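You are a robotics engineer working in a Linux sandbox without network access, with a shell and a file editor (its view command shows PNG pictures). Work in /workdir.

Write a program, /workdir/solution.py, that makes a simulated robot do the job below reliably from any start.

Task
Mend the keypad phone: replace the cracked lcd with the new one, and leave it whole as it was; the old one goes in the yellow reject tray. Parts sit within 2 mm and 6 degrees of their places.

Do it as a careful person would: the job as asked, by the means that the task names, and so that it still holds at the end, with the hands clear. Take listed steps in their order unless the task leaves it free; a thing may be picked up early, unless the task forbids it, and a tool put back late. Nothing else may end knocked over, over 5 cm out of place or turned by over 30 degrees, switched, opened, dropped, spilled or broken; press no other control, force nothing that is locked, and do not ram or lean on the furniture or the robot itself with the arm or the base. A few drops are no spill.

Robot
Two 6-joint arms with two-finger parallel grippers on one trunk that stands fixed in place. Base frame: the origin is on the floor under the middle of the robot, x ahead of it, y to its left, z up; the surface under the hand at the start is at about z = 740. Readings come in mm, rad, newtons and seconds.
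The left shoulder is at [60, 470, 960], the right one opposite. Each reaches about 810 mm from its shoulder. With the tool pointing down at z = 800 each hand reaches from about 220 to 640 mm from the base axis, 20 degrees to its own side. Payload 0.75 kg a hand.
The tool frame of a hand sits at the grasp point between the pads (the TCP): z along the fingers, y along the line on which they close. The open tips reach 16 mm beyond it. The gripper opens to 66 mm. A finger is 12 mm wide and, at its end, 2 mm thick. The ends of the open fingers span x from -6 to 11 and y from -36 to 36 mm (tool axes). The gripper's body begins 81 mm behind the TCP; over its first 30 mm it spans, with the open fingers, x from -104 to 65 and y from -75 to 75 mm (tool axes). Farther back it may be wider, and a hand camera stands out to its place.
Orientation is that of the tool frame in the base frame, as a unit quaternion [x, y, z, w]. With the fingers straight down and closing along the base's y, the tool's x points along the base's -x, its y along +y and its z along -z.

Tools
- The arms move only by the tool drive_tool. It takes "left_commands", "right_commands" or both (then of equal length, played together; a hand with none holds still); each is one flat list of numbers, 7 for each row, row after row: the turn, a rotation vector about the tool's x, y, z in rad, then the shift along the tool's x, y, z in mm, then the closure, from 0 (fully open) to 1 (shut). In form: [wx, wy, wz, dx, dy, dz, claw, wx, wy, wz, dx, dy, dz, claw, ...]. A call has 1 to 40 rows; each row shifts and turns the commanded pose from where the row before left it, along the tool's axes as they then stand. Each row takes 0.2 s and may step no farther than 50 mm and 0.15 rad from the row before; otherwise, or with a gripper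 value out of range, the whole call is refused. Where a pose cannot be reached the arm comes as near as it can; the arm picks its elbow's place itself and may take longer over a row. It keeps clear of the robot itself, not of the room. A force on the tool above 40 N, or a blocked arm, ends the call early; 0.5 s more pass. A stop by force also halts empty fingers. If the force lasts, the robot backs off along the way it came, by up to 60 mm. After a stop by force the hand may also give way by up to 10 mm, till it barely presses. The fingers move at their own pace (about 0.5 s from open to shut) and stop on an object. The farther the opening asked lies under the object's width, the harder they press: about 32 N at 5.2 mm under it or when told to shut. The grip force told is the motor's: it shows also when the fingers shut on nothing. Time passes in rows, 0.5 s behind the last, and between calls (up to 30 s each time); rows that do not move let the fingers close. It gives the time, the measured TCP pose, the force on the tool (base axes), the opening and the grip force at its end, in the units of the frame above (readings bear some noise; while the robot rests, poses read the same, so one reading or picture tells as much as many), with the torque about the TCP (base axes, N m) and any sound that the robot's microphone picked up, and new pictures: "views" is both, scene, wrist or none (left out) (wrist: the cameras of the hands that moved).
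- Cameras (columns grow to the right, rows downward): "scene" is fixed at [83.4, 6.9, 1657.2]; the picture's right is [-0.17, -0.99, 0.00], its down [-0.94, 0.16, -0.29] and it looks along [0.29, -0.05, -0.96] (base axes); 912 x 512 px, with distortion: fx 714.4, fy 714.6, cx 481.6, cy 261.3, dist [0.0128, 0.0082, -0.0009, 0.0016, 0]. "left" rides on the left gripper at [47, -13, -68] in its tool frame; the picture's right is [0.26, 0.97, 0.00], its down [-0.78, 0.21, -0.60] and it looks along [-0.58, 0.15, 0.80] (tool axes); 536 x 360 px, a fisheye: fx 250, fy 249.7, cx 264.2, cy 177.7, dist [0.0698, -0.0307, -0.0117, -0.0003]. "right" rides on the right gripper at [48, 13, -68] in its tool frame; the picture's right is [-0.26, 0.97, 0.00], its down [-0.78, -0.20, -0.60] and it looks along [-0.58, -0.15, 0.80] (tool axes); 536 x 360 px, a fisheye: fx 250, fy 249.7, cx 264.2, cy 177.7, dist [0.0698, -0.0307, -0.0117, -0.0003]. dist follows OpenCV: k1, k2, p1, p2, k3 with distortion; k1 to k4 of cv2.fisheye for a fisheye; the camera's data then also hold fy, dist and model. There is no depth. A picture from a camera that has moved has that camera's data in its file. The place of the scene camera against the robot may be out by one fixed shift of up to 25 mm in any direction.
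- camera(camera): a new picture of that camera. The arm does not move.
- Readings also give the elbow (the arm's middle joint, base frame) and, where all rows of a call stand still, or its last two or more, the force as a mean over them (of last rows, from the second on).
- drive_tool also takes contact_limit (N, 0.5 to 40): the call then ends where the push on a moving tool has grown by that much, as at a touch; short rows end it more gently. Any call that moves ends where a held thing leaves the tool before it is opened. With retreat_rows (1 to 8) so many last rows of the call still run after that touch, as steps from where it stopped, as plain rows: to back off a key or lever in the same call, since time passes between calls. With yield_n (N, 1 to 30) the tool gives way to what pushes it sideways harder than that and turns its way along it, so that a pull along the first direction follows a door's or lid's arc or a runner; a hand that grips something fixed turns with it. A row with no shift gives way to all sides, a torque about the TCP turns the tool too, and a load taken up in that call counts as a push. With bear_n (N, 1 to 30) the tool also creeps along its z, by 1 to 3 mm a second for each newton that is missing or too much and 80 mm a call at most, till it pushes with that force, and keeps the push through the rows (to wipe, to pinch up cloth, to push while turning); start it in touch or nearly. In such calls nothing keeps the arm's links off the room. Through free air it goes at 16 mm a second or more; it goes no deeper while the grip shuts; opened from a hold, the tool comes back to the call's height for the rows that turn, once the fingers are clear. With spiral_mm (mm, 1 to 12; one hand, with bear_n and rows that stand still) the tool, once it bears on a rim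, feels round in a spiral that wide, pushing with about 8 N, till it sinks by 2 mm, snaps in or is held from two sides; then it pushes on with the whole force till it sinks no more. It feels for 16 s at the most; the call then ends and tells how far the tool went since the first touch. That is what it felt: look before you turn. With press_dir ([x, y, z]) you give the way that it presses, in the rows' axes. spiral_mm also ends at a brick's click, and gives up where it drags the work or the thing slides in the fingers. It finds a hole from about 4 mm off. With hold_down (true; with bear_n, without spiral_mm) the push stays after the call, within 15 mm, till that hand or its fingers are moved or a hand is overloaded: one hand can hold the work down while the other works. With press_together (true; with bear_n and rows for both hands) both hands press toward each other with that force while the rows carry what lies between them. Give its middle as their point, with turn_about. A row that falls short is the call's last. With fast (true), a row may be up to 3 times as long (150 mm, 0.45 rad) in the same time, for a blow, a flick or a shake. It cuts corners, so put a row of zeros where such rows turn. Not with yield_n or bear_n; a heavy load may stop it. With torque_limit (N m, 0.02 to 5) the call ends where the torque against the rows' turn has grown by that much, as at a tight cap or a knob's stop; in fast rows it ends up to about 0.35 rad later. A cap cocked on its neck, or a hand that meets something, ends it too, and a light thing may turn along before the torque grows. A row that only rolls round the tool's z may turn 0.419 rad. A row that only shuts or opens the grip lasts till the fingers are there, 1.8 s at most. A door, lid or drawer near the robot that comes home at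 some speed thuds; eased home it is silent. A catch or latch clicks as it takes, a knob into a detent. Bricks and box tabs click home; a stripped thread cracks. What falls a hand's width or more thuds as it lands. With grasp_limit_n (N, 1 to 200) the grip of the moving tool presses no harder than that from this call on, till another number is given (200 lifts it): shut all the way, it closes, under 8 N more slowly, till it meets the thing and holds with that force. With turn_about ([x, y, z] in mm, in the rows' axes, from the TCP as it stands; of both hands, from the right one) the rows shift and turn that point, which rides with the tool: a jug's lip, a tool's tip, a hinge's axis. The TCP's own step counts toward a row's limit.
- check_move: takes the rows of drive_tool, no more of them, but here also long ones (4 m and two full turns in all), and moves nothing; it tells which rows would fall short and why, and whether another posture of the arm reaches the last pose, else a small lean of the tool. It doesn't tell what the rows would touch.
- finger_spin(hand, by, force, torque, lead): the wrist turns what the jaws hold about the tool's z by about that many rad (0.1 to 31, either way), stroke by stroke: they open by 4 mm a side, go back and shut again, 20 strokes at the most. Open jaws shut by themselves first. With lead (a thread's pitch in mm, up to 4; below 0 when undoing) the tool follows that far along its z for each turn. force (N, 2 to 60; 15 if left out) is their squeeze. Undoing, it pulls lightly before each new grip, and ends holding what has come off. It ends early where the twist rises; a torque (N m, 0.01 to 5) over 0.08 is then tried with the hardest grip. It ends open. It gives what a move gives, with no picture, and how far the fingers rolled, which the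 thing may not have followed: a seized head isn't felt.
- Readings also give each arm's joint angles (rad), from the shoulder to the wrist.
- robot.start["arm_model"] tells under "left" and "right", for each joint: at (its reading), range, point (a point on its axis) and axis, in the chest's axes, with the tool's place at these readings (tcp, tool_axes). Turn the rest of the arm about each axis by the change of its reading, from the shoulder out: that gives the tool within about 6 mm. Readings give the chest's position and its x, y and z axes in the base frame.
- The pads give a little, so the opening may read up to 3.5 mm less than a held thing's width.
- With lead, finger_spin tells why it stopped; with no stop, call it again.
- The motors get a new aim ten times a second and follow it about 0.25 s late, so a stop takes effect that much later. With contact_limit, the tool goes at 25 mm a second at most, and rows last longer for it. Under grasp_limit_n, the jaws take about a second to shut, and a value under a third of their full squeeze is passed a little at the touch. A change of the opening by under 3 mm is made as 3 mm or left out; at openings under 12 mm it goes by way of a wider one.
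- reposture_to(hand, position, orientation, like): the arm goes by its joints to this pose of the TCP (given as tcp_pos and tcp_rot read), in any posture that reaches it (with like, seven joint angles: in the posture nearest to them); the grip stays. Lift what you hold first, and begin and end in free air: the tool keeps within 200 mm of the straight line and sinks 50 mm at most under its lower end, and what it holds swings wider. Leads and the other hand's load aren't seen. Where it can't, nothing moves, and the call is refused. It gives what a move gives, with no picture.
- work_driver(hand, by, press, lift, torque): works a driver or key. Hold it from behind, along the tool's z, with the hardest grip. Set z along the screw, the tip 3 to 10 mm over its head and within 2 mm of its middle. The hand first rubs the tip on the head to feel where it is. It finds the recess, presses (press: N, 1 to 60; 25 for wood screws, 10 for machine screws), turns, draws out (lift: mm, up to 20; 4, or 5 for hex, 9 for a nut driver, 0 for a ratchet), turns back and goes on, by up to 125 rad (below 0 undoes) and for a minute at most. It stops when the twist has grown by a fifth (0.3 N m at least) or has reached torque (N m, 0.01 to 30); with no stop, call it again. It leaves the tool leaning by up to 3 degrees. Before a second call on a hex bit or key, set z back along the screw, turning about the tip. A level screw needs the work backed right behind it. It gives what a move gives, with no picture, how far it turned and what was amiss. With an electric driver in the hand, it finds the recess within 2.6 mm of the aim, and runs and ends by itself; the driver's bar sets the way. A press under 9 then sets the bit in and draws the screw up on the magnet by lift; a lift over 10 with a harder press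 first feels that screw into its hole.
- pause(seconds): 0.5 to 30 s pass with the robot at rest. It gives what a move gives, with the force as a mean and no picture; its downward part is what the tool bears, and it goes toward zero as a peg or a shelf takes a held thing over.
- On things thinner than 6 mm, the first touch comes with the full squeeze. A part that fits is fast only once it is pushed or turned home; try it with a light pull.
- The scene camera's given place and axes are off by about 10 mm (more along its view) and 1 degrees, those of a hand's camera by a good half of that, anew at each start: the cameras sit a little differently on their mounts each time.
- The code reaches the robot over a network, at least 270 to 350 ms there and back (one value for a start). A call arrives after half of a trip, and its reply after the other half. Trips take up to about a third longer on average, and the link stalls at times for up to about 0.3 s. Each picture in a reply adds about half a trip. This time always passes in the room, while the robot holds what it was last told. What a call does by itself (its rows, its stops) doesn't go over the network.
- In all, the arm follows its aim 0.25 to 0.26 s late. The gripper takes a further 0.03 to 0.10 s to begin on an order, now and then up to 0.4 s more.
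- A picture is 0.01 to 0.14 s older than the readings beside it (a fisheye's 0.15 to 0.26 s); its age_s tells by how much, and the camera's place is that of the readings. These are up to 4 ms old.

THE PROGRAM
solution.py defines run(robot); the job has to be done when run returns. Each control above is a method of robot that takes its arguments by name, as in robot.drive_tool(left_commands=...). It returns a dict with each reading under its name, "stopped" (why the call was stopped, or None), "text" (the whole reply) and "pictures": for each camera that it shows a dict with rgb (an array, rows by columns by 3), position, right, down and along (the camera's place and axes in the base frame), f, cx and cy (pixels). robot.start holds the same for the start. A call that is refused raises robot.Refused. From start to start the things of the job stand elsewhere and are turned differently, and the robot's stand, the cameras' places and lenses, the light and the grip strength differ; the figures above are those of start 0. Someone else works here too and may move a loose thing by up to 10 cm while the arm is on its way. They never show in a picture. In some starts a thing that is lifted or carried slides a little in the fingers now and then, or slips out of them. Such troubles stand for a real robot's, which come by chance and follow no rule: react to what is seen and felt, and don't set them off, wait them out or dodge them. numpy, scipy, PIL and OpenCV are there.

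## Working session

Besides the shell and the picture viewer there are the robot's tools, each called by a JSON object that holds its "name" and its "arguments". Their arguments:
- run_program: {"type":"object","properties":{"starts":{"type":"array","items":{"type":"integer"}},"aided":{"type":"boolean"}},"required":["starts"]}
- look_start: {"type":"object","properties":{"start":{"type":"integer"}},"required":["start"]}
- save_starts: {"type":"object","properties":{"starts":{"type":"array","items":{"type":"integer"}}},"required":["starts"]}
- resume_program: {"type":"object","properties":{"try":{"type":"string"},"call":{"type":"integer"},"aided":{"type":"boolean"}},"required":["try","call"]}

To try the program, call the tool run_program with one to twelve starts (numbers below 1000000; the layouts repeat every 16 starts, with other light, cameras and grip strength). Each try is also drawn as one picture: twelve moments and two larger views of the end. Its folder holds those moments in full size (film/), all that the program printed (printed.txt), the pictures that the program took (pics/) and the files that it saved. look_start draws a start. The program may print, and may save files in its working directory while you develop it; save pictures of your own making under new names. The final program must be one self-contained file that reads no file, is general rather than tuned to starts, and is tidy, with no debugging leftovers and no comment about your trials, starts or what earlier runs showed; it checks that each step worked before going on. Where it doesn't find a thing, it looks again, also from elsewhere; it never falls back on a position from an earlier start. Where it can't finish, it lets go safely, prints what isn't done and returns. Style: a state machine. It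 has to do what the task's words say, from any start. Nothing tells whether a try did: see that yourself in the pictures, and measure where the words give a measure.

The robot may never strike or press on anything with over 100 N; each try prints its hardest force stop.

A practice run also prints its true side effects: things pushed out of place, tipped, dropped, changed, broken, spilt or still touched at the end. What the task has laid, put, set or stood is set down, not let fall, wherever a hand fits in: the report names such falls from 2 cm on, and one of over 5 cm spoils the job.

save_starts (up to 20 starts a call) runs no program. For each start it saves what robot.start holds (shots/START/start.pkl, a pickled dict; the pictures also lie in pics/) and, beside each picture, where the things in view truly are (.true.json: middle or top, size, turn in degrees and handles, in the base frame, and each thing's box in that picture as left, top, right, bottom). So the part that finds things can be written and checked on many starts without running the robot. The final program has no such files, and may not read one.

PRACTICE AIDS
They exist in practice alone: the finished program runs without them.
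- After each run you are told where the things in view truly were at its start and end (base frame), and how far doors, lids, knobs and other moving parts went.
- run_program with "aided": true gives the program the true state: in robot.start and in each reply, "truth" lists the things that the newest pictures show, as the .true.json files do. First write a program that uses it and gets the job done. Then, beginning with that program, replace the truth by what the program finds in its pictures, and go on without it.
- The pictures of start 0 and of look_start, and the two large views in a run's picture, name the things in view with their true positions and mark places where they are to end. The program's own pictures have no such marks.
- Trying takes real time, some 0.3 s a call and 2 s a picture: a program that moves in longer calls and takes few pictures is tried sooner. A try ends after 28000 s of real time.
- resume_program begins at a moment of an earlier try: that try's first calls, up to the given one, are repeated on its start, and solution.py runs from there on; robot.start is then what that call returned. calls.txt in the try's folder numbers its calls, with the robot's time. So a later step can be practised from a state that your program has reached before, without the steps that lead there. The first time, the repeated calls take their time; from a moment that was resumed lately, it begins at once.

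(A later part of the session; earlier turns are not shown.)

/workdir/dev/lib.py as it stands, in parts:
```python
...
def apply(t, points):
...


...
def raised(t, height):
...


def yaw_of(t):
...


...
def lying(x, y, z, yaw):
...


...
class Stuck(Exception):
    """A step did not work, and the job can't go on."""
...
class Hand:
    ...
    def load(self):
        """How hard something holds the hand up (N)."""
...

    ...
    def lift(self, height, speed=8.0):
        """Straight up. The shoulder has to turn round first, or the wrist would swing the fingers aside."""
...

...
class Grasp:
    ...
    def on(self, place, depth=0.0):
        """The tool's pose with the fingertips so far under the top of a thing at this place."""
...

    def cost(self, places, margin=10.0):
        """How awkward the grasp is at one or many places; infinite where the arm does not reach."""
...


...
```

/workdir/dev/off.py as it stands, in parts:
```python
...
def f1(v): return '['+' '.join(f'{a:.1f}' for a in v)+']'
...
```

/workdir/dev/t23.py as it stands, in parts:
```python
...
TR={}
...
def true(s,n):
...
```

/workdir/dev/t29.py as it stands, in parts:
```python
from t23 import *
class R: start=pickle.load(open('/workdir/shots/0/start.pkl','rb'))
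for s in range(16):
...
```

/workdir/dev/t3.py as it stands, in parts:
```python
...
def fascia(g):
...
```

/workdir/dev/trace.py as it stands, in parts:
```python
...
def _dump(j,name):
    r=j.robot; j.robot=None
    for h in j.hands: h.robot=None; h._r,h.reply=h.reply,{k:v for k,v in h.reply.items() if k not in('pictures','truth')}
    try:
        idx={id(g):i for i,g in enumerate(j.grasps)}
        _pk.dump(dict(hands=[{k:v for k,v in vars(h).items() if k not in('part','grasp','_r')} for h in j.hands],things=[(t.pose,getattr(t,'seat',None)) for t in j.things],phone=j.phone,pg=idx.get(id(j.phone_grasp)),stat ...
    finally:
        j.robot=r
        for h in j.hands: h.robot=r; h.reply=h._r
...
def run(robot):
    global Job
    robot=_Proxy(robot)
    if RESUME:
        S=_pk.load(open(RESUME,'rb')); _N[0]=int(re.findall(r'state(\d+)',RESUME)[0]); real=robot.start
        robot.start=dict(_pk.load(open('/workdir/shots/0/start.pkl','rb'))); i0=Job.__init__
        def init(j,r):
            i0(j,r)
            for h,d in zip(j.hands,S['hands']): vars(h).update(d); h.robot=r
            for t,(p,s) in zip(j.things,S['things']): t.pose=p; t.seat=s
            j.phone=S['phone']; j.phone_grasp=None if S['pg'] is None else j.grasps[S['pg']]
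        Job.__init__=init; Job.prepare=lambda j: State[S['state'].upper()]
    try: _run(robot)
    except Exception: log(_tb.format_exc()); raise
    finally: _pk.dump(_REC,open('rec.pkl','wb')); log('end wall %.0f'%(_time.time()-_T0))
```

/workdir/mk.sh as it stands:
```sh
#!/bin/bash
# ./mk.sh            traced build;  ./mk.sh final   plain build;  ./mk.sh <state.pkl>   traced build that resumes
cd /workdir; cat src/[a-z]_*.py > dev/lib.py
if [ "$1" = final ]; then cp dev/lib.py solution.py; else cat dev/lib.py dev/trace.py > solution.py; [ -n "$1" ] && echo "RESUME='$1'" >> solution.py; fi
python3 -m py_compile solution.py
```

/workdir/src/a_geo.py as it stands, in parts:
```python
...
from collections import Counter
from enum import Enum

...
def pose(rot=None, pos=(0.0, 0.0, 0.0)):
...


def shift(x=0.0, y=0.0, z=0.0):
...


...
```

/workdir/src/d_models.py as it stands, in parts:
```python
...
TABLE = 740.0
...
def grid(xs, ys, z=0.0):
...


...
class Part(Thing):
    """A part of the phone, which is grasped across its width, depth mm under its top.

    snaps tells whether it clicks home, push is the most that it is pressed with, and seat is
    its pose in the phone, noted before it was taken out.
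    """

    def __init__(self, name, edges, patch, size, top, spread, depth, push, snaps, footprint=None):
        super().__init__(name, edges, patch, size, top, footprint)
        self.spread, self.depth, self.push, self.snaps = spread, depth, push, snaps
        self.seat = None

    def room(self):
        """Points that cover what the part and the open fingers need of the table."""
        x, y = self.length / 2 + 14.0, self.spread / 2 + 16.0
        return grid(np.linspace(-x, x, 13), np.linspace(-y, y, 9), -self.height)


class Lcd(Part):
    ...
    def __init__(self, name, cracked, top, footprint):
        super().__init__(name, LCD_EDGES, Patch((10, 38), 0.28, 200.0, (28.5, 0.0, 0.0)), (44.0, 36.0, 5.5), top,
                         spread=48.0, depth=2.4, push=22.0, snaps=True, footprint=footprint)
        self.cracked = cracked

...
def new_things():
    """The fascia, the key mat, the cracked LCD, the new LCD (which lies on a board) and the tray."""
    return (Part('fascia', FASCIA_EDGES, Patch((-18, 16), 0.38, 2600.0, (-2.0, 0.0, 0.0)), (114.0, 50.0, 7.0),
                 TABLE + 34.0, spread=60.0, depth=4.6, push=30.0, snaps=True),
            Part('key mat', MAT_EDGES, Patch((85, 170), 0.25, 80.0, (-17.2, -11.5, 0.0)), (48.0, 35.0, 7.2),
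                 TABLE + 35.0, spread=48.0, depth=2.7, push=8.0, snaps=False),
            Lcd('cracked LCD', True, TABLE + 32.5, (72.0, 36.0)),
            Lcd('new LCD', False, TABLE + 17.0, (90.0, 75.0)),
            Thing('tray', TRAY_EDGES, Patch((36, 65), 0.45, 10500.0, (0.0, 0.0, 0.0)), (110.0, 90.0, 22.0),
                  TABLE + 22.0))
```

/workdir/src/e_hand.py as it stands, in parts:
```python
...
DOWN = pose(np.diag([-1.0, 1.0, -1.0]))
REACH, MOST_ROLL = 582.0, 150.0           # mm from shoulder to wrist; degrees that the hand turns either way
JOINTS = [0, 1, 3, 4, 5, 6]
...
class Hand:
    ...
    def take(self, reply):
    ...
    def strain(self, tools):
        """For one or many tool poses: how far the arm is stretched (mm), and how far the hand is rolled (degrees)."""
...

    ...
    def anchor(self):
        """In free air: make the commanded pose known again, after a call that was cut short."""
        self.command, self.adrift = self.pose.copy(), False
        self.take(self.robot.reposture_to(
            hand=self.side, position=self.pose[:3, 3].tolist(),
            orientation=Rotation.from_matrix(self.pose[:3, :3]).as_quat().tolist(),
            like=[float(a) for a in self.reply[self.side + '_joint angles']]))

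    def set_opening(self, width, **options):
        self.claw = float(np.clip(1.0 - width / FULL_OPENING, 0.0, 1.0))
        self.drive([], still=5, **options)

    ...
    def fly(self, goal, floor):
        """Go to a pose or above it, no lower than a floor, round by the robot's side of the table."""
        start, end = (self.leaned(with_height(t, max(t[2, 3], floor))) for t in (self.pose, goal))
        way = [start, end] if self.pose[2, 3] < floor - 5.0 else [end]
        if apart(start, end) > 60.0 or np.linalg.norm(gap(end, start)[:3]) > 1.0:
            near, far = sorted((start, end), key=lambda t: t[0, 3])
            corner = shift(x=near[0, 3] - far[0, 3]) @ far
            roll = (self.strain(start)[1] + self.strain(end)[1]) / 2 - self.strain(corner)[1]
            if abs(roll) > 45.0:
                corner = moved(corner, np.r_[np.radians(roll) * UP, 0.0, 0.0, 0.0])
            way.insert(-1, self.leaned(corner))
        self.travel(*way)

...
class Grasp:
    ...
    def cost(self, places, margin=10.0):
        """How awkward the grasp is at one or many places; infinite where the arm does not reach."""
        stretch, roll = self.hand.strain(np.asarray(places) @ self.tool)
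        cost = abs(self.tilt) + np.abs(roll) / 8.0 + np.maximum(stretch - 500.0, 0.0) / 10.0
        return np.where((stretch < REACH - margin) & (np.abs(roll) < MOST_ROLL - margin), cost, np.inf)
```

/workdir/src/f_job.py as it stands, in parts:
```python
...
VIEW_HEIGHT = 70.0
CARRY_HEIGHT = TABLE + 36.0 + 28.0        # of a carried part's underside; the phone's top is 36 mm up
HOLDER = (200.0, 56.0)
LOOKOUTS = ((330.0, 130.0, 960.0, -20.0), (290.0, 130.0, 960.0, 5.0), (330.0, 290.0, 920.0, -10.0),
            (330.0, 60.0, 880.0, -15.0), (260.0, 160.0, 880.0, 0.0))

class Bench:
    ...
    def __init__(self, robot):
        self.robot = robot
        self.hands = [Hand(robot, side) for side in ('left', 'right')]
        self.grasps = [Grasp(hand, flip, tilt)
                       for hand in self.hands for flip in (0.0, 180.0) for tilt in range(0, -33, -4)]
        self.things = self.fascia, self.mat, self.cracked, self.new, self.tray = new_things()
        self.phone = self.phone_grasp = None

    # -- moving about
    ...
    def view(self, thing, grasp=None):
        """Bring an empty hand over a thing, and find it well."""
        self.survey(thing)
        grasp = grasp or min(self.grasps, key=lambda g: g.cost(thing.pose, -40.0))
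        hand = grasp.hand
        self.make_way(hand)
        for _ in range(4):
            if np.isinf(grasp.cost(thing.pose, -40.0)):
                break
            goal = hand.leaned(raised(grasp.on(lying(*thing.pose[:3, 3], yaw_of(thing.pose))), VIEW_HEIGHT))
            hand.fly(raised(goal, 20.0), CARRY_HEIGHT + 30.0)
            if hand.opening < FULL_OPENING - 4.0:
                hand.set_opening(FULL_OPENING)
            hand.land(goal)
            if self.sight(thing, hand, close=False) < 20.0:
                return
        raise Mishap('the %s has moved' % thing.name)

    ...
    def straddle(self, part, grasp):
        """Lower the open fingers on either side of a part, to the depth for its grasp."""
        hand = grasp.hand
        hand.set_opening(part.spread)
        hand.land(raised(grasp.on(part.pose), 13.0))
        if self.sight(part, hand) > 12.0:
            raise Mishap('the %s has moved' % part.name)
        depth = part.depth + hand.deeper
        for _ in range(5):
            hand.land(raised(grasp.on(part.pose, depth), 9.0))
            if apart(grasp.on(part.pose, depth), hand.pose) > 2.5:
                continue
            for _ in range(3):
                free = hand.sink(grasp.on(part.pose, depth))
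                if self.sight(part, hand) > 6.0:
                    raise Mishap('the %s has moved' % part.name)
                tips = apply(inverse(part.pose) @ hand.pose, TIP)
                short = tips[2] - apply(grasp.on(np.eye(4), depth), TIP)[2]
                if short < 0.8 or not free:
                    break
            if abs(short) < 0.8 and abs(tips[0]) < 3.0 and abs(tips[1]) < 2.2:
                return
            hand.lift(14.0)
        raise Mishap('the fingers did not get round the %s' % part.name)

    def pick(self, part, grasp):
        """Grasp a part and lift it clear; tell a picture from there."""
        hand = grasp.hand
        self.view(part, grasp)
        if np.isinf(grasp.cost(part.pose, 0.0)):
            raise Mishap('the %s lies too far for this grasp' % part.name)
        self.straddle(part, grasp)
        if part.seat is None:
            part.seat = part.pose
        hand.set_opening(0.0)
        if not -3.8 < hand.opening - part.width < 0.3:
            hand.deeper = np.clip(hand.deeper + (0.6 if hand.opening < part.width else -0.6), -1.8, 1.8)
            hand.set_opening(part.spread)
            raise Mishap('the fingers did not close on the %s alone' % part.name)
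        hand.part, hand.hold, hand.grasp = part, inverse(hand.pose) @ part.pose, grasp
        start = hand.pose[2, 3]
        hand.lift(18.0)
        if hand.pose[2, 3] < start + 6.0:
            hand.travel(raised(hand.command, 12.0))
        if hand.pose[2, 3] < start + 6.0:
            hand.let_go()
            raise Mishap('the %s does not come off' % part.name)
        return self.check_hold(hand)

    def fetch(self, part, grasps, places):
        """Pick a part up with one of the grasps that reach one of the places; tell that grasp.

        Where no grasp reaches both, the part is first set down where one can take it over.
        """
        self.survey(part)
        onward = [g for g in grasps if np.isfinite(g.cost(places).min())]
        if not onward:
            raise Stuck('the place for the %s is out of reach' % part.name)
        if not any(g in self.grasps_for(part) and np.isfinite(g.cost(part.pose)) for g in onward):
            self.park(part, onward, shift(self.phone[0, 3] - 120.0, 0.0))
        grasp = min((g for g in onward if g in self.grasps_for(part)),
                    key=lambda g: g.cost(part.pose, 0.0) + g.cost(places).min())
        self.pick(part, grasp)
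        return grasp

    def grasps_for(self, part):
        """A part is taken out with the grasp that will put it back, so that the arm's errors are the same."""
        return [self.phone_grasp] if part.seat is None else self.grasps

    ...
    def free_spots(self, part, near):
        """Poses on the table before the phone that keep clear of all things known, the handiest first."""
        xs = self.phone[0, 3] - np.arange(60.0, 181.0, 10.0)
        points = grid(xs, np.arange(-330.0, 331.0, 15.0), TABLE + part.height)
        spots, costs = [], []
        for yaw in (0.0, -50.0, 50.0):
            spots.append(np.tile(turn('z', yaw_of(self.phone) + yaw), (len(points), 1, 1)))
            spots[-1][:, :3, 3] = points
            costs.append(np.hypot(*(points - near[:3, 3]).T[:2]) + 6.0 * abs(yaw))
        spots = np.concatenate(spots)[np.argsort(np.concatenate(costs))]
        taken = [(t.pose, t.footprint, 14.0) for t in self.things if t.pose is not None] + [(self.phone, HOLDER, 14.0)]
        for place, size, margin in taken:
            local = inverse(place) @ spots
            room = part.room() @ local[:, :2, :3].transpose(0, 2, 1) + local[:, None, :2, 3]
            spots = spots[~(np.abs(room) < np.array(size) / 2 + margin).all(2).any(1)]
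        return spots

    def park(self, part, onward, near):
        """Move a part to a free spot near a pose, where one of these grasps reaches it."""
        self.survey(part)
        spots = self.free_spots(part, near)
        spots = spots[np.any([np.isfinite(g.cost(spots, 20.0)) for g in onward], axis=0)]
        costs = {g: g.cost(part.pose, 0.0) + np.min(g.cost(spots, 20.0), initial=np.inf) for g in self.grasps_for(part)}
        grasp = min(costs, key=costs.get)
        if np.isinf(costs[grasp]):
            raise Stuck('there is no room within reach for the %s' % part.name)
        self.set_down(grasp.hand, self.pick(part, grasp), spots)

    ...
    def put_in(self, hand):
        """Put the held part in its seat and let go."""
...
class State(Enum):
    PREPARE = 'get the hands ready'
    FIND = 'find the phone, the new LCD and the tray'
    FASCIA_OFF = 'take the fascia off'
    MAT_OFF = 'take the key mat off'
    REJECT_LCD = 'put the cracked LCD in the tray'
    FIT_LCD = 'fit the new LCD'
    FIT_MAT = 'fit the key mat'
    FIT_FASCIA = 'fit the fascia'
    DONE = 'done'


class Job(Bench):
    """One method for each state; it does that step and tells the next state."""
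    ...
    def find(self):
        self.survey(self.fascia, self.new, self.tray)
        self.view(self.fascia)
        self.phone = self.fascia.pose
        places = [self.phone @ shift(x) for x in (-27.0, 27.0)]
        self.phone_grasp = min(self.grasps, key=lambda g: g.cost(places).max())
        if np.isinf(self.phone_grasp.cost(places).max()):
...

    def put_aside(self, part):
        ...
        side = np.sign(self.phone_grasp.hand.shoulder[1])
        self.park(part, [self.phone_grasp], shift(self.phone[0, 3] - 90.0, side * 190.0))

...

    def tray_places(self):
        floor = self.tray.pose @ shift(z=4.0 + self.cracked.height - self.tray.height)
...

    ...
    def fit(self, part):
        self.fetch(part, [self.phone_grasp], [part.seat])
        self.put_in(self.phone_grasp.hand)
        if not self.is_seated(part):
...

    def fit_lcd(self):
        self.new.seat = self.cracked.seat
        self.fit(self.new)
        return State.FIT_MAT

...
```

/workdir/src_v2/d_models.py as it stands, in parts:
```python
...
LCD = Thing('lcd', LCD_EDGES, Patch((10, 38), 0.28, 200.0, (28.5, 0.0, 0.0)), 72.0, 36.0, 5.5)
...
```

```bash
cd /workdir/dev; cat > t30.py <<'E'
from t23 import *
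for s in range(16):
    W=true(s,'fascia'); t=TR[s].get('keypad leaflet')
    if not t: print(s,'none'); continue
    L=lying(*t['centre'],t['yaw']); a,b=apply(L,[[-210,-96,0],[210,-96,0]]); c,d=apply(L,[[-210,96,0],[210,96,0]])
    if a[0]>c[0]: a,b=c,d
    print(s,f1(W[:2,3]),'foot ends rel. phone',f1(a[:2]-W[:2,3]),f1(b[:2]-W[:2,3]), sorted(set(TR[s])-{'fascia','key mat','cracked lcd','new lcd','keypad phone body','reject tray','spares board','keypad leaflet','yellow reject tray'}))
E
python3 t30.py
```

```text
0 [376.0 30.0] foot ends rel. phone [119.9 125.2] [90.6 -293.8] []
1 [376.0 80.0] foot ends rel. phone [120.6 129.8] [164.5 -287.9] []
2 [376.0 -20.0] foot ends rel. phone [136.9 178.2] [107.6 -240.8] []
3 [376.0 130.0] foot ends rel. phone [227.6 136.3] [111.8 -267.4] ['black test lead', 'black test plug']
4 [426.0 -20.0] foot ends rel. phone [133.9 106.0] [242.6 -299.7] ['black test plug']
5 [426.0 80.0] foot ends rel. phone [246.5 162.9] [202.6 -254.8] []
6 [376.0 30.0] foot ends rel. phone [147.3 235.1] [96.1 -181.7] []
7 [426.0 30.0] foot ends rel. phone [93.4 188.5] [180.8 -222.4] []
8 [376.0 30.0] foot ends rel. phone [100.3 233.4] [166.0 -181.4] []
9 [376.0 80.0] foot ends rel. phone [226.5 130.9] [182.6 -286.8] ['black test plug']
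10 [476.0 80.0] foot ends rel. phone [155.4 266.5] [242.8 -144.4] ['black test plug']
11 [426.0 -20.0] foot ends rel. phone [94.7 287.6] [153.2 -128.3] []
12 [426.0 -70.0] foot ends rel. phone [229.5 275.9] [185.6 -141.8] []
13 [376.0 -70.0] foot ends rel. phone [254.6 215.7] [145.9 -190.0] []
14 [376.0 -20.0] foot ends rel. phone [200.1 141.7] [251.3 -275.1] []
15 none
```

```bash
cd /workdir; python3 - <<'E'
s=open('src/e_hand.py').read()
s=s.replace('''REACH, MOST_ROLL =''','''PALM = np.array([0.0, 0.0, -110.0, 1.0])   # middle of the gripper's body, tool frame
NEAREST = 256.0                           # any nearer, and the gripper's body meets the trunk
REACH, MOST_ROLL =''')
s=s.replace('''        stretch, roll = self.hand.strain(np.asarray(places) @ self.tool)
''','''        tools = np.asarray(places) @ self.tool
        stretch, roll = self.hand.strain(tools)
''')
s=s.replace("(np.abs(roll) < MOST_ROLL - margin), cost, np.inf)","(np.abs(roll) < MOST_ROLL - margin)\n                        & ((tools @ PALM)[..., 0] > NEAREST + margin), cost, np.inf)")
a=s.index("        self.take(self.robot.reposture_to("); b=s.index("    def set_opening")
s=s[:a]+'''        with suppress(self.robot.Refused):
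            self.take(self.robot.reposture_to(
                hand=self.side, position=self.pose[:3, 3].tolist(),
                orientation=Rotation.from_matrix(self.pose[:3, :3]).as_quat().tolist(),
                like=[float(a) for a in self.reply[self.side + '_joint angles']]))

'''+s[b:]
s=s.replace('''            corner = shift(x=near[0, 3] - far[0, 3]) @ far
''','''            corner = shift(x=max(near[0, 3], NEAREST + 20.0) - far[0, 3]) @ far
''')
open('src/e_hand.py','w').write(s)
s=open('src/a_geo.py').read()
s=s.replace("from enum","from contextlib import suppress\nfrom enum")
open('src/a_geo.py','w').write(s)
s=open('src/d_models.py').read()
s=s.replace('''        x, y = self.length / 2 + 14.0, self.spread / 2 + 16.0
        return grid(np.linspace(-x, x, 13), np.linspace(-y, y, 9), -self.height)''','''        x, y, reach = self.length / 2 + 14.0, self.width / 2 + 6.0, self.spread / 2 + 16.0
        return np.r_[grid(np.linspace(-x, x, 13), np.linspace(-y, y, 7), -self.height),
                     grid([-20.0, -10.0, 0.0, 10.0, 20.0], [-reach, reach], -self.height)]''')
s=s.replace("spread=48.0, depth=2.4,","spread=48.0, depths=(1.6, 3.1),").replace("spread=60.0, depth=4.6","spread=60.0, depths=(3.8, 5.8)").replace("spread=48.0, depth=2.7","spread=48.0, depths=(1.9, 3.8)")
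s=s.replace("spread, depth, push","spread, depths, push").replace("self.spread, self.depth,","self.spread, self.depths,")
s=s.replace("which is grasped across its width, depth mm under its top.","which is grasped across its width, between two depths under its top.")
open('src/d_models.py','w').write(s)
s=open('src/f_job.py').read()
s=s.replace('''        xs = self.phone[0, 3] - np.arange(60.0, 181.0, 10.0)
        points = grid(xs, np.arange(-330.0, 331.0, 15.0), TABLE + part.height)
''','''        points = grid(np.arange(self.phone[0, 3], NEAREST, -8.0), self.phone[1, 3] + np.arange(-240.0, 241.0, 10.0),
                      TABLE + part.height)
''')
s=s.replace('''"""Poses on the table before the phone that keep clear of all things known, the handiest first."""''','''"""Poses on the table, no farther off than the phone, that keep clear of all things known; the nearest first."""''')
s=s.replace('''        taken = [(t.pose, t.footprint, 14.0) for t in self.things if t.pose is not None] + [(self.phone, HOLDER, 14.0)]
        for place, size, margin in taken:''','''        taken = [(t.pose, t.footprint) for t in self.things if t.pose is not None] + [(self.phone, HOLDER)]
        for place, size in taken:''').replace("np.array(size) / 2 + margin","np.array(size) / 2 + 9.0")
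s=s.replace("shift(self.phone[0, 3] - 120.0, 0.0)","shift(self.phone[0, 3] - 85.0, 0.0)").replace("self.phone[0, 3] - 90.0, side * 190.0","self.phone[0, 3] - 70.0, side * 190.0")
s=s.replace('''        self.view(self.fascia)
        self.phone =''','''        for thing in (self.tray, self.new, self.fascia):
            self.view(thing)
        self.phone =''')
s=s.replace("        depth = part.depth + hand.deeper\n","        depth, leeway = np.mean(part.depths) + hand.deeper, np.ptp(part.depths) / 2\n").replace("if short < 0.8 or","if short < leeway or").replace("abs(short) < 0.8","abs(short) < leeway")
open('src/f_job.py','w').write(s)
E
./mk.sh; cd dev; sed -i 's/^class R: /class R:\n    Refused=Exception; /' t29.py; python3 t29.py
```

```text
0 [376.0 30.0] l0 fas:l0 ->(304,190,-90)#370 key:l0 ->(296,80,-90)#91 cra:l0 ->(288,0,-90)#37 cra:r0 new:l0 key:l0 fas:l0 0.3
1 [376.0 80.0] l0 fas:l0 ->(352,260,-90)#174 key:l0 ->(296,60,-90)#43 STUCK there is no room within reach for the cracked LCD 0.2
2 [376.0 -20.0] r-4 fas:r-4 ->(288,-140,-90)#48 key:r-4 ->(368,-180,-90)#66 cra:r-4 new:l0 ->(288,0,-90)#62 new:r-4 key:r-4 fas:r-4 0.2
3 [376.0 130.0] l0 fas:l0 ->(288,190,-90)#83 key:l0 ->(296,80,-90)#127 cra:l0 ->(288,0,-90)#72 cra:r0 new:l0 key:l0 fas:l0 0.1
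4 [426.0 -20.0] r-12 fas:r-12 ->(314,-150,-90)#373 key:r-12 ->(338,-260,-90)#208 cra:r-12 new:l0 ->(338,0,-90)#135 new:r-12 key:r-12 fas:r-12 0.2
5 [426.0 80.0] l0 fas:l0 ->(338,190,-90)#508 key:l0 ->(418,230,-90)#321 cra:l0 ->(338,0,-90)#265 cra:r-4 new:l0 key:l0 fas:l0 0.2
6 [376.0 30.0] l0 fas:l0 ->(280,140,-90)#28 key:l0 ->(296,30,-90)#44 STUCK there is no room within reach for the cracked LCD 0.1
7 [426.0 30.0] l-12 fas:l-12 ->(338,100,-90)#330 key:l-12 ->(426,190,-90)#151 cra:l-12 ->(338,-10,-90)#138 cra:r0 new:l-12 key:l-12 fas:l-12 0.3
8 [376.0 30.0] l0 fas:l0 ->(280,30,-90)#24 key:l0 ->(328,250,-90)#92 STUCK there is no room within reach for the cracked LCD 0.1
9 [376.0 80.0] l0 fas:l0 ->(288,120,-90)#22 key:l0 ->(296,10,-90)#27 STUCK there is no room within reach for the cracked LCD 0.1
10 [476.0 80.0] l-8 fas:l-8 ->(388,190,-90)#1472 key:l-8 ->(468,230,-90)#1014 cra:l-8 ->(388,20,-90)#885 cra:r-4 new:l-8 key:l-8 fas:l-8 0.3
11 [426.0 -20.0] r-12 fas:r-12 ->(330,-190,-90)#512 key:r-12 ->(346,-80,-90)#352 cra:r-12 new:l0 ->(338,0,-90)#167 new:r-12 key:r-12 fas:r-12 0.2
12 [426.0 -70.0] r0 fas:r0 ->(354,-200,-90)#1003 key:r0 ->(346,-90,-90)#446 cra:r0 ->(338,0,-90)#219 cra:l-24 new:l0 ->(338,0,-90)#131 new:r0 key:r0 fas:r0 0.3
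13 [376.0 -70.0] r0 fas:r0 ->(280,-110,-90)#33 key:r0 ->(296,0,-90)#33 cra:r0 STUCK there is no room within reach for the new LCD 0.1
14 [376.0 -20.0] r-4 fas:r-4 ->(304,-190,-90)#374 key:r-4 ->(296,-80,-90)#97 cra:r-4 ->(288,0,-90)#44 cra:r-12 new:l0 ->(288,0,-90)#44 new:r-4 key:r-4 fas:r-4 0.2
15 [426.0 -70.0] r0 fas:r0 ->(338,-120,-90)#158 key:r0 ->(282,-290,-90)#19 cra:r0 new:l0 ->(282,-20,-40)#2 new:r0 key:r0 fas:r0 0.2
```

```bash
cd /workdir; python3 - <<'E'
s=open('src/d_models.py').read()
s=s.replace('''    snaps tells whether it clicks home, push is the most that it is pressed with, and seat is
    its pose in the phone, noted before it was taken out.''','''    snaps tells whether it clicks home, and push is the most that it is pressed with. seat is its
    pose in the phone as read in the grasp that will put it there, so that the arm's errors cancel.''')
s=s.replace("        self.seat = None\n","        self.seat = self.grasp = None\n")
open('src/d_models.py','w').write(s)
s=open('src/f_job.py').read()
s=s.replace("        self.phone = self.phone_grasp = None\n","        self.phone = None\n")
s=s.replace("raised(grasp.on(lying(*thing.pose[:3, 3], yaw_of(thing.pose))), VIEW_HEIGHT))","grasp.on(lying(*thing.pose[:3, 3], yaw_of(thing.pose))) @ shift(z=-VIEW_HEIGHT))")
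s=s.replace('''        if part.seat is None:
            part.seat = part.pose
''','''        if part.seat is None and grasp is part.grasp:
            part.seat = part.pose
''')
s=s.replace('''        """A part is taken out with the grasp that will put it back, so that the arm's errors are the same."""
        return [self.phone_grasp] if part.seat is None else self.grasps''','''        """A part that is to go back is taken out with the grasp that will put it back."""
        return [part.grasp] if part.grasp and part.seat is None else self.grasps''')
s=s.replace("if not any(g in self.grasps_for(part) and np.isfinite(g.cost(part.pose)) for g in onward):","if not any(np.isfinite(g.cost(part.pose)) for g in onward):")
s=s.replace('''min((g for g in onward if g in self.grasps_for(part)),
                    key=lambda g: g.cost''','''min(onward, key=lambda g: g.cost''')
s=s.replace("cost(spots, 20.0)","cost(spots, 14.0)").replace("np.arange(-240.0, 241.0, 10.0)","np.arange(-250.0, 251.0, 10.0)")
a=s.index("        places = [self.phone @ shift(x)"); b=s.index("    def tray_places")
s=s[:a]+'''        self.mat.pose, self.cracked.pose = self.phone @ IN_PHONE['mat'], self.phone @ IN_PHONE['lcd']
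        self.fascia.grasp, self.mat.grasp = self.best_grasp(self.fascia.pose), self.best_grasp(self.mat.pose)
        self.new.grasp = self.best_grasp(self.cracked.pose, self.new.pose)
        return State.FASCIA_OFF

    def best_grasp(self, seat, *others):
        """The handiest grasp at a seat; if there is one that also reaches the other places, that."""
        for places in ([seat, *others], [seat]):
            grasp = min(self.grasps, key=lambda g: g.cost(places).max())
            if np.isfinite(grasp.cost(places).max()):
                return grasp
        raise Stuck('the phone is out of reach')

    def put_aside(self, part):
        """Park a part on its hand's side, leaving the middle free for passing things over."""
        side = np.sign(part.grasp.hand.shoulder[1])
        self.park(part, [part.grasp], shift(self.phone[0, 3] - 70.0, side * 190.0))

    def fascia_off(self):
        self.put_aside(self.fascia)
        return State.MAT_OFF

    def mat_off(self):
        self.put_aside(self.mat)
        return State.NOTE_SEAT

    def note_seat(self):
        self.view(self.cracked, self.new.grasp)
        self.straddle(self.cracked, self.new.grasp)
        self.new.seat = self.cracked.pose
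        self.new.grasp.hand.lift(20.0)
        return State.REJECT_LCD

'''+s[b:]
s=s.replace('''        if part.seat is None:
            part.pose = self.phone @ shift(-27.0, 0.0, -1.5)
''','')
s=s.replace("    REJECT_LCD =","    NOTE_SEAT = 'see where the LCD sits'\n    REJECT_LCD =")
s=s.replace("self.fetch(part, [self.phone_grasp], [part.seat])","self.fetch(part, [part.grasp], [part.seat])").replace("self.put_in(self.phone_grasp.hand)","self.put_in(part.grasp.hand)")
s=s.replace("        self.new.seat = self.cracked.seat\n","")
s=s.replace("HOLDER = (200.0, 56.0)\n","HOLDER = (200.0, 56.0)\nIN_PHONE = {'mat': shift(27.0, 0.0, 1.0), 'lcd': shift(-27.0, 0.0, -1.5)}\n")
s=s.replace("np.isfinite(g.cost(places).min())]","np.isfinite(g.cost(places, 0.0).min())]").replace("+ g.cost(places).min())","+ g.cost(places, 0.0).min())")
open('src/f_job.py','w').write(s)
s=open('dev/trace.py').read()
s=s.replace("things=[(t.pose,getattr(t,'seat',None)) for t in j.things],phone=j.phone,pg=idx.get(id(j.phone_grasp)),","things=[(t.pose,getattr(t,'seat',None),idx.get(id(getattr(t,'grasp',None)))) for t in j.things],phone=j.phone,")
s=s.replace("for t,(p,s) in zip(j.things,S['things']): t.pose=p; t.seat=s","for t,(p,s,g) in zip(j.things,S['things']): t.pose=p; t.seat=s; t.grasp=None if g is None else j.grasps[g]")
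s=s.replace("; j.phone_grasp=None if S['pg'] is None else j.grasps[S['pg']]","")
open('dev/trace.py','w').write(s)
E
./mk.sh; cd dev; cat > t29.py <<'E'
from t23 import *
class R:
    Refused=Exception; start=pickle.load(open('/workdir/shots/0/start.pkl','rb'))
LAY={0:(496,260,-78,366,-208),1:(278,168,-66,351,-85),2:(397,142,-53,320,-284),3:(333,344,-120,373,-145),4:(352,119,-58,425,-213),5:(359,332,-56,543,-161),6:(333,262,-126,346,-138),7:(345,238,-110,383,-204),8:(320,155,-97,345,-155),9:(323,258,-74,342,-118),10:(567,301,-102,424,-85),11:(346,152,-105,439,-255),12:(500,164,-95,521,7),13:(398,161,-92,327,-244),14:(374,217,-112,493,-56),15:(364,53,-105,376,-258)}
rng=np.random.default_rng(0)
def plan(s,noise=0):
    j=Job(R); e=lambda: shift(*rng.normal(0,noise,2)); j.fascia.pose=e()@true(s,'fascia'); L=LAY[s]
    j.new.pose=e()@lying(*L[:2],757,L[2])@shift(-7); T=true(s,'reject tray'); j.tray.pose=e()@(T if T is not None else lying(*L[3:],762,-90))
    j.view=lambda *a:None; j.find()
    out=[f"{s} {f1(j.phone[:2,3])}"]
    def pick(part,g):
        out.append(f'{part.name[:3]}:{g.hand.side[0]}{g.tilt}'); g.hand.part=part; g.hand.grasp=g
        if part.seat is None and g is part.grasp: part.seat=part.pose
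    def sd(h,p,spots):
        spots=spots[np.isfinite(h.grasp.cost(spots,14))]; h.part.pose=spots[0]; out.append(f'->({spots[0][0,3]:.0f},{spots[0][1,3]:.0f},{yaw_of(spots[0]):.0f})#{len(spots)}')
    j.pick=pick; j.set_down=sd
    try:
        j.fascia_off(); j.mat_off(); j.new.seat=j.cracked.pose; j.fetch(j.cracked,j.grasps,j.tray_places()); j.cracked.pose=j.tray.pose
        for p in(j.new,j.mat,j.fascia): j.fetch(p,[p.grasp],[p.seat])
    except Stuck as e: out.append('STUCK '+str(e))
    return ' '.join(out)
for s in range(16):
    r=[plan(s,5) for _ in range(10)]
    print(plan(s),'| noisy stuck',sum('STUCK' in x for x in r))
E
python3 t29.py
```

```text
0 [376.0 30.0] fas:l0 ->(304,190,-90)#453 key:l0 ->(368,280,-90)#128 cra:r-12 new:l0 key:l0 fas:l0 | noisy stuck 0
1 [376.0 80.0] fas:l0 ->(352,260,-90)#203 key:l0 ->(272,290,-90)#75 cra:l-12 new:l0 key:l0 fas:l0 | noisy stuck 0
2 [376.0 -20.0] fas:r0 ->(288,-140,-90)#68 key:r0 ->(368,-180,-90)#80 cra:r0 new:l0 key:r0 fas:r0 | noisy stuck 0
3 [376.0 130.0] fas:l0 ->(288,190,-90)#129 key:l0 ->(296,80,-90)#169 cra:l-32 new:l0 key:l0 fas:l0 | noisy stuck 0
4 [426.0 -20.0] fas:r-8 ->(298,-190,-90)#475 key:r0 ->(346,-80,-90)#326 cra:r-8 new:l-8 key:r0 fas:r-8 | noisy stuck 0
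5 [426.0 80.0] fas:l0 ->(338,190,-90)#594 key:l0 ->(418,230,-90)#379 cra:l0 ->(338,0,-90)#322 cra:r0 new:l0 key:l0 fas:l0 | noisy stuck 0
6 [376.0 30.0] fas:l0 ->(272,150,-90)#49 key:l0 ->(296,40,-90)#69 cra:r-12 new:l0 key:l0 fas:l0 | noisy stuck 0
7 [426.0 30.0] fas:l-4 ->(330,110,-90)#387 key:l-12 ->(426,190,-90)#223 cra:r-24 new:l0 key:l-12 fas:l-4 | noisy stuck 0
8 [376.0 30.0] fas:l0 ->(288,30,-90)#37 key:l0 ->(304,260,-90)#109 cra:r-12 new:l0 key:l0 fas:l0 | noisy stuck 0
9 [376.0 80.0] fas:l0 ->(288,130,-90)#36 key:l0 ->(296,20,-90)#44 cra:l-20 new:l0 key:l0 fas:l0 | noisy stuck 0
10 [476.0 80.0] fas:l-4 ->(388,190,-90)#1660 key:l-8 ->(468,230,-90)#1225 cra:l-24 new:l0 key:l-8 fas:l-4 | noisy stuck 0
11 [426.0 -20.0] fas:r-8 ->(330,-190,-90)#632 key:r0 ->(346,-80,-90)#347 cra:r-8 new:l-8 key:r0 fas:r-8 | noisy stuck 0
12 [426.0 -70.0] fas:r0 ->(354,-200,-90)#1151 key:r0 ->(274,-190,-90)#598 cra:l-20 new:l-24 key:r0 fas:r0 | noisy stuck 0
13 [376.0 -70.0] fas:r0 ->(280,-110,-90)#56 key:r0 ->(296,0,-90)#50 cra:r0 new:l-12 key:r0 fas:r0 | noisy stuck 0
14 [376.0 -20.0] fas:r0 ->(304,-190,-90)#456 key:r0 ->(296,-80,-90)#122 cra:r-8 new:l0 key:r0 fas:r0 | noisy stuck 0
15 [426.0 -70.0] fas:r0 ->(338,-120,-90)#210 key:r0 ->(274,-250,-90)#48 cra:r0 new:r-12 key:r0 fas:r0 | noisy stuck 0
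```

{"name": "run_program", "arguments": {"starts": [0,13,3,12], "aided": true}}

```text
start 0: the program crashed; ended at 320 s after 168 calls; force stops 0; side effects: kp old is still touched; picture: runs/030_start0/film.png
truly, at the start (base frame, mm): key mat middle [376.0, 4.0, 772.0], turned -90.0 degrees; keypad phone body middle [376.0, 30.0, 764.0], turned -90.0 degrees; new lcd middle [496.0, 260.0, 754.0], turned -78.0 degrees; fascia middle [376.0, 30.0, 770.0], turned -90.0 degrees; cracked lcd middle [376.0, 50.0, 770.0], turned -90.0 degrees; yellow reject tray top [366.0, -208.0, 744.0], turned -65.0 degrees; reject tray middle [366.0, -208.0, 751.0], turned -65.0 degrees; keypad leaflet middle [577.0, -61.0, 873.0], turned -94.0 degrees; spares board middle [494.0, 267.0, 746.0], turned -78.0 degrees
truly, at the end (base frame, mm): key mat middle [373.0, 190.0, 744.0], turned -90.0 degrees; keypad phone body middle [376.0, 30.0, 764.0], turned -90.0 degrees; new lcd middle [496.0, 260.0, 754.0], turned -78.0 degrees; fascia middle [295.0, 190.0, 743.0], turned -90.0 degrees; cracked lcd middle [375.0, 49.0, 783.0], turned -90.0 degrees; yellow reject tray top [366.0, -208.0, 744.0], turned -65.0 degrees; keypad leaflet middle [577.0, -61.0, 873.0], turned -94.0 degrees; spares board middle [494.0, 267.0, 746.0], turned -78.0 degrees; reject tray middle [366.0, -208.0, 751.0], turned -65.0 degrees
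truly, parts that move: supply switch slides from 0 (shut) to 14 (open) mm: 0 at the start, 0 to 0 on the way, 0 at the end
While trying to put the cracked LCD in the tray: the cracked LCD lies too far for this grasp.
While trying to put the cracked LCD in the tray: the fingers did not close on the cracked LCD alone.
While trying to put the cracked LCD in the tray: the cracked LCD lies too far for this grasp.
Traceback (most recent call last):
  File "solution.py", line 1316, in run
    try: _run(robot)
         ~~~~^^^^^^^
  File "solution.py", line 1205, in run
    state = getattr(job, state.name.lower())()
  File "solution.py", line 1250, in f
    try: r=f0(self,*a,**k)
           ~~^^^^^^^^^^^^^
  File "solution.py", line 1149, in reject_lcd
    grasp = self.fetch(part, self.grasps, self.tray_places())
  File "solution.py", line 973, in fetch
    self.pick(part, grasp)
    ~~~~~~~~~^^^^^^^^^^^^^
  File "solution.py", line 1250, in f
    try: r=f0(self,*a,**k)
           ~~^^^^^^^^^^^^^
  File "solution.py", line 959, in pick
    return self.check_hold(hand)
           ~~~~~~~~~~~~~~~^^^^^^
  File "solution.py", line 1252, in f
    if after: after(self,r,*a,**k)
              ~~~~~^^^^^^^^^^^^^^^
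  File "solution.py", line 1277, in _hold
    log('HOLD',h.part.name,_fs(),pp(h.grasp.tool@h.hold),('seat '+pp(inverse(s)@P)) if apart(s,P)<15 else '',tt(h.part.name))
                                                                                       ~~~~~^^^^^
  File "solution.py", line 82, in apart
    return np.hypot(*(a[:2, 3] - b[:2, 3]))
                      ~^^^^^^^
TypeError: 'NoneType' object is not subscriptable

start 13: the program ran to its end; ended at 714 s after 280 calls; force stops 0; side effects: none; picture: runs/030_start13/film.png
truly, at the start (base frame, mm): key mat middle [376.0, -97.0, 772.0], turned -90.0 degrees; keypad phone body middle [376.0, -70.0, 764.0], turned -90.0 degrees; new lcd middle [398.0, 161.0, 754.0], turned -92.0 degrees; fascia middle [376.0, -70.0, 770.0], turned -90.0 degrees; cracked lcd middle [376.0, -50.0, 770.0], turned -90.0 degrees; yellow reject tray top [327.0, -244.0, 744.0], turned -83.0 degrees; spares board middle [399.0, 168.0, 746.0], turned -92.0 degrees; reject tray middle [327.0, -244.0, 751.0], turned -83.0 degrees; keypad leaflet middle [669.0, -82.0, 873.0], turned -105.0 degrees
truly, at the end (base frame, mm): key mat middle [294.0, -2.0, 744.0], turned -90.0 degrees; keypad phone body middle [376.0, -70.0, 764.0], turned -90.0 degrees; new lcd middle [398.0, 161.0, 754.0], turned -92.0 degrees; fascia middle [279.0, -110.0, 743.0], turned -90.0 degrees; cracked lcd middle [376.0, -50.0, 770.0], turned -90.0 degrees; yellow reject tray top [327.0, -244.0, 744.0], turned -83.0 degrees; black test lead middle [268.0, -620.0, 742.0]; black test plug middle [395.0, -570.0, 745.0], turned -90.0 degrees; reject tray middle [327.0, -244.0, 751.0], turned -83.0 degrees; black test plug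 middle [395.0, -670.0, 745.0], turned -90.0 degrees; spares board middle [399.0, 168.0, 746.0], turned -92.0 degrees
truly, parts that move: supply switch slides from 0 (shut) to 14 (open) mm: 0 at the start, 0 to 0 on the way, 0 at the end
While trying to see where the LCD sits: the cracked LCD is not where it was.
While trying to see where the LCD sits: the cracked LCD was not found.
While trying to see where the LCD sits: the cracked LCD was not found.
While trying to see where the LCD sits: the cracked LCD was not found.
While trying to see where the LCD sits: the cracked LCD was not found.
While trying to see where the LCD sits: the cracked LCD was not found.
While trying to see where the LCD sits: the cracked LCD is not where it was.
Not done: see where the LCD sits; put the cracked LCD in the tray; fit the new LCD; fit the key mat; fit the fascia.

start 3: the program crashed; ended at 380 s after 196 calls; force stops 0; side effects: kp old is still touched; picture: runs/030_start3/film.png
truly, at the start (base frame, mm): key mat middle [376.0, 104.0, 772.0], turned -90.0 degrees; keypad phone body middle [376.0, 130.0, 764.0], turned -90.0 degrees; new lcd middle [333.0, 344.0, 754.0], turned -120.0 degrees; fascia middle [376.0, 130.0, 770.0], turned -90.0 degrees; cracked lcd middle [376.0, 150.0, 770.0], turned -90.0 degrees; yellow reject tray top [373.0, -145.0, 744.0], turned -121.0 degrees; reject tray middle [373.0, -145.0, 751.0], turned -121.0 degrees; keypad leaflet middle [638.0, 38.0, 873.0], turned -106.0 degrees; spares board middle [337.0, 350.0, 746.0], turned -120.0 degrees; black test plug middle [395.0, -370.0, 745.0], turned -90.0 degrees; black test lead middle [268.0, -420.0, 742.0]
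truly, at the end (base frame, mm): key mat middle [299.0, 199.0, 744.0], turned -90.0 degrees; keypad phone body middle [376.0, 130.0, 764.0], turned -90.0 degrees; new lcd middle [333.0, 344.0, 754.0], turned -120.0 degrees; fascia middle [294.0, 41.0, 743.0], turned -90.0 degrees; cracked lcd middle [377.0, 150.0, 788.0], turned -90.0 degrees; yellow reject tray top [373.0, -145.0, 744.0], turned -121.0 degrees; spares board middle [337.0, 350.0, 746.0], turned -120.0 degrees; keypad leaflet middle [638.0, 38.0, 873.0], turned -106.0 degrees; black test lead middle [268.0, -420.0, 742.0]; reject tray middle [373.0, -145.0, 751.0], turned -121.0 degrees; black test plug middle [395.0, -470.0, 745.0], turned -90.0 degrees; black test plug middle [395.0, -370.0, 745.0], turned -90.0 degrees; supply switch middle [536.0, -453.0, 817.0], slid to 0.0 (shut 0.0, open 14.0)
truly, parts that move: supply switch slides from 0 (shut) to 14 (open) mm: 0 at the start, 0 to 0 on the way, 0 at the end
While trying to take the fascia off: the fascia slipped out of the fingers.
While trying to put the cracked LCD in the tray: the fingers did not close on the cracked LCD alone.
While trying to put the cracked LCD in the tray: the fingers did not close on the cracked LCD alone.
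Traceback (most recent call last):
  File "solution.py", line 1316, in run
    try: _run(robot)
         ~~~~^^^^^^^
  File "solution.py", line 1205, in run
    state = getattr(job, state.name.lower())()
  File "solution.py", line 1250, in f
    try: r=f0(self,*a,**k)
           ~~^^^^^^^^^^^^^
  File "solution.py", line 1149, in reject_lcd
    grasp = self.fetch(part, self.grasps, self.tray_places())
  File "solution.py", line 973, in fetch
    self.pick(part, grasp)
    ~~~~~~~~~^^^^^^^^^^^^^
  File "solution.py", line 1250, in f
    try: r=f0(self,*a,**k)
           ~~^^^^^^^^^^^^^
  File "solution.py", line 959, in pick
    return self.check_hold(hand)
           ~~~~~~~~~~~~~~~^^^^^^
  File "solution.py", line 1252, in f
    if after: after(self,r,*a,**k)
              ~~~~~^^^^^^^^^^^^^^^
  File "solution.py", line 1277, in _hold
    log('HOLD',h.part.name,_fs(),pp(h.grasp.tool@h.hold),('seat '+pp(inverse(s)@P)) if apart(s,P)<15 else '',tt(h.part.name))
                                                                                       ~~~~~^^^^^
  File "solution.py", line 82, in apart
    return np.hypot(*(a[:2, 3] - b[:2, 3]))
                      ~^^^^^^^
TypeError: 'NoneType' object is not subscriptable

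start 12: the program ran to its end; ended at 949 s after 363 calls; force stops 0; side effects: none; picture: runs/030_start12/film.png
truly, at the start (base frame, mm): key mat middle [426.0, -96.0, 772.0], turned -90.0 degrees; keypad phone body middle [426.0, -70.0, 764.0], turned -90.0 degrees; new lcd middle [500.0, 164.0, 754.0], turned -95.0 degrees; fascia middle [426.0, -70.0, 770.0], turned -90.0 degrees; cracked lcd middle [426.0, -50.0, 770.0], turned -90.0 degrees; yellow reject tray top [521.0, 7.0, 744.0], turned 101.0 degrees; reject tray middle [521.0, 7.0, 751.0], turned 101.0 degrees; spares board middle [501.0, 171.0, 746.0], turned -95.0 degrees; keypad leaflet middle [729.0, -13.0, 873.0], turned -96.0 degrees
truly, at the end (base frame, mm): key mat middle [427.0, -223.0, 744.0], turned -90.0 degrees; keypad phone body middle [426.0, -70.0, 764.0], turned -90.0 degrees; new lcd middle [500.0, 164.0, 754.0], turned -95.0 degrees; fascia middle [347.0, -195.0, 743.0], turned -91.0 degrees; cracked lcd middle [426.0, -50.0, 770.0], turned -90.0 degrees; yellow reject tray top [521.0, 7.0, 744.0], turned 101.0 degrees; black test lead middle [318.0, -620.0, 742.0]; black test plug middle [445.0, -570.0, 745.0], turned -90.0 degrees
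While trying to find the phone, the new LCD and the tray: the fascia is not where it was.
While trying to put the cracked LCD in the tray: the cracked LCD is not where it was.
While trying to put the cracked LCD in the tray: the cracked LCD was not found.
While trying to put the cracked LCD in the tray: the cracked LCD was not found.
While trying to put the cracked LCD in the tray: the cracked LCD was not found.
While trying to put the cracked LCD in the tray: the cracked LCD was not found.
While trying to put the cracked LCD in the tray: the cracked LCD was not found.
While trying to put the cracked LCD in the tray: the cracked LCD was not found.
Not done: put the cracked LCD in the tray; fit the new LCD; fit the key mat; fit the fascia.
```

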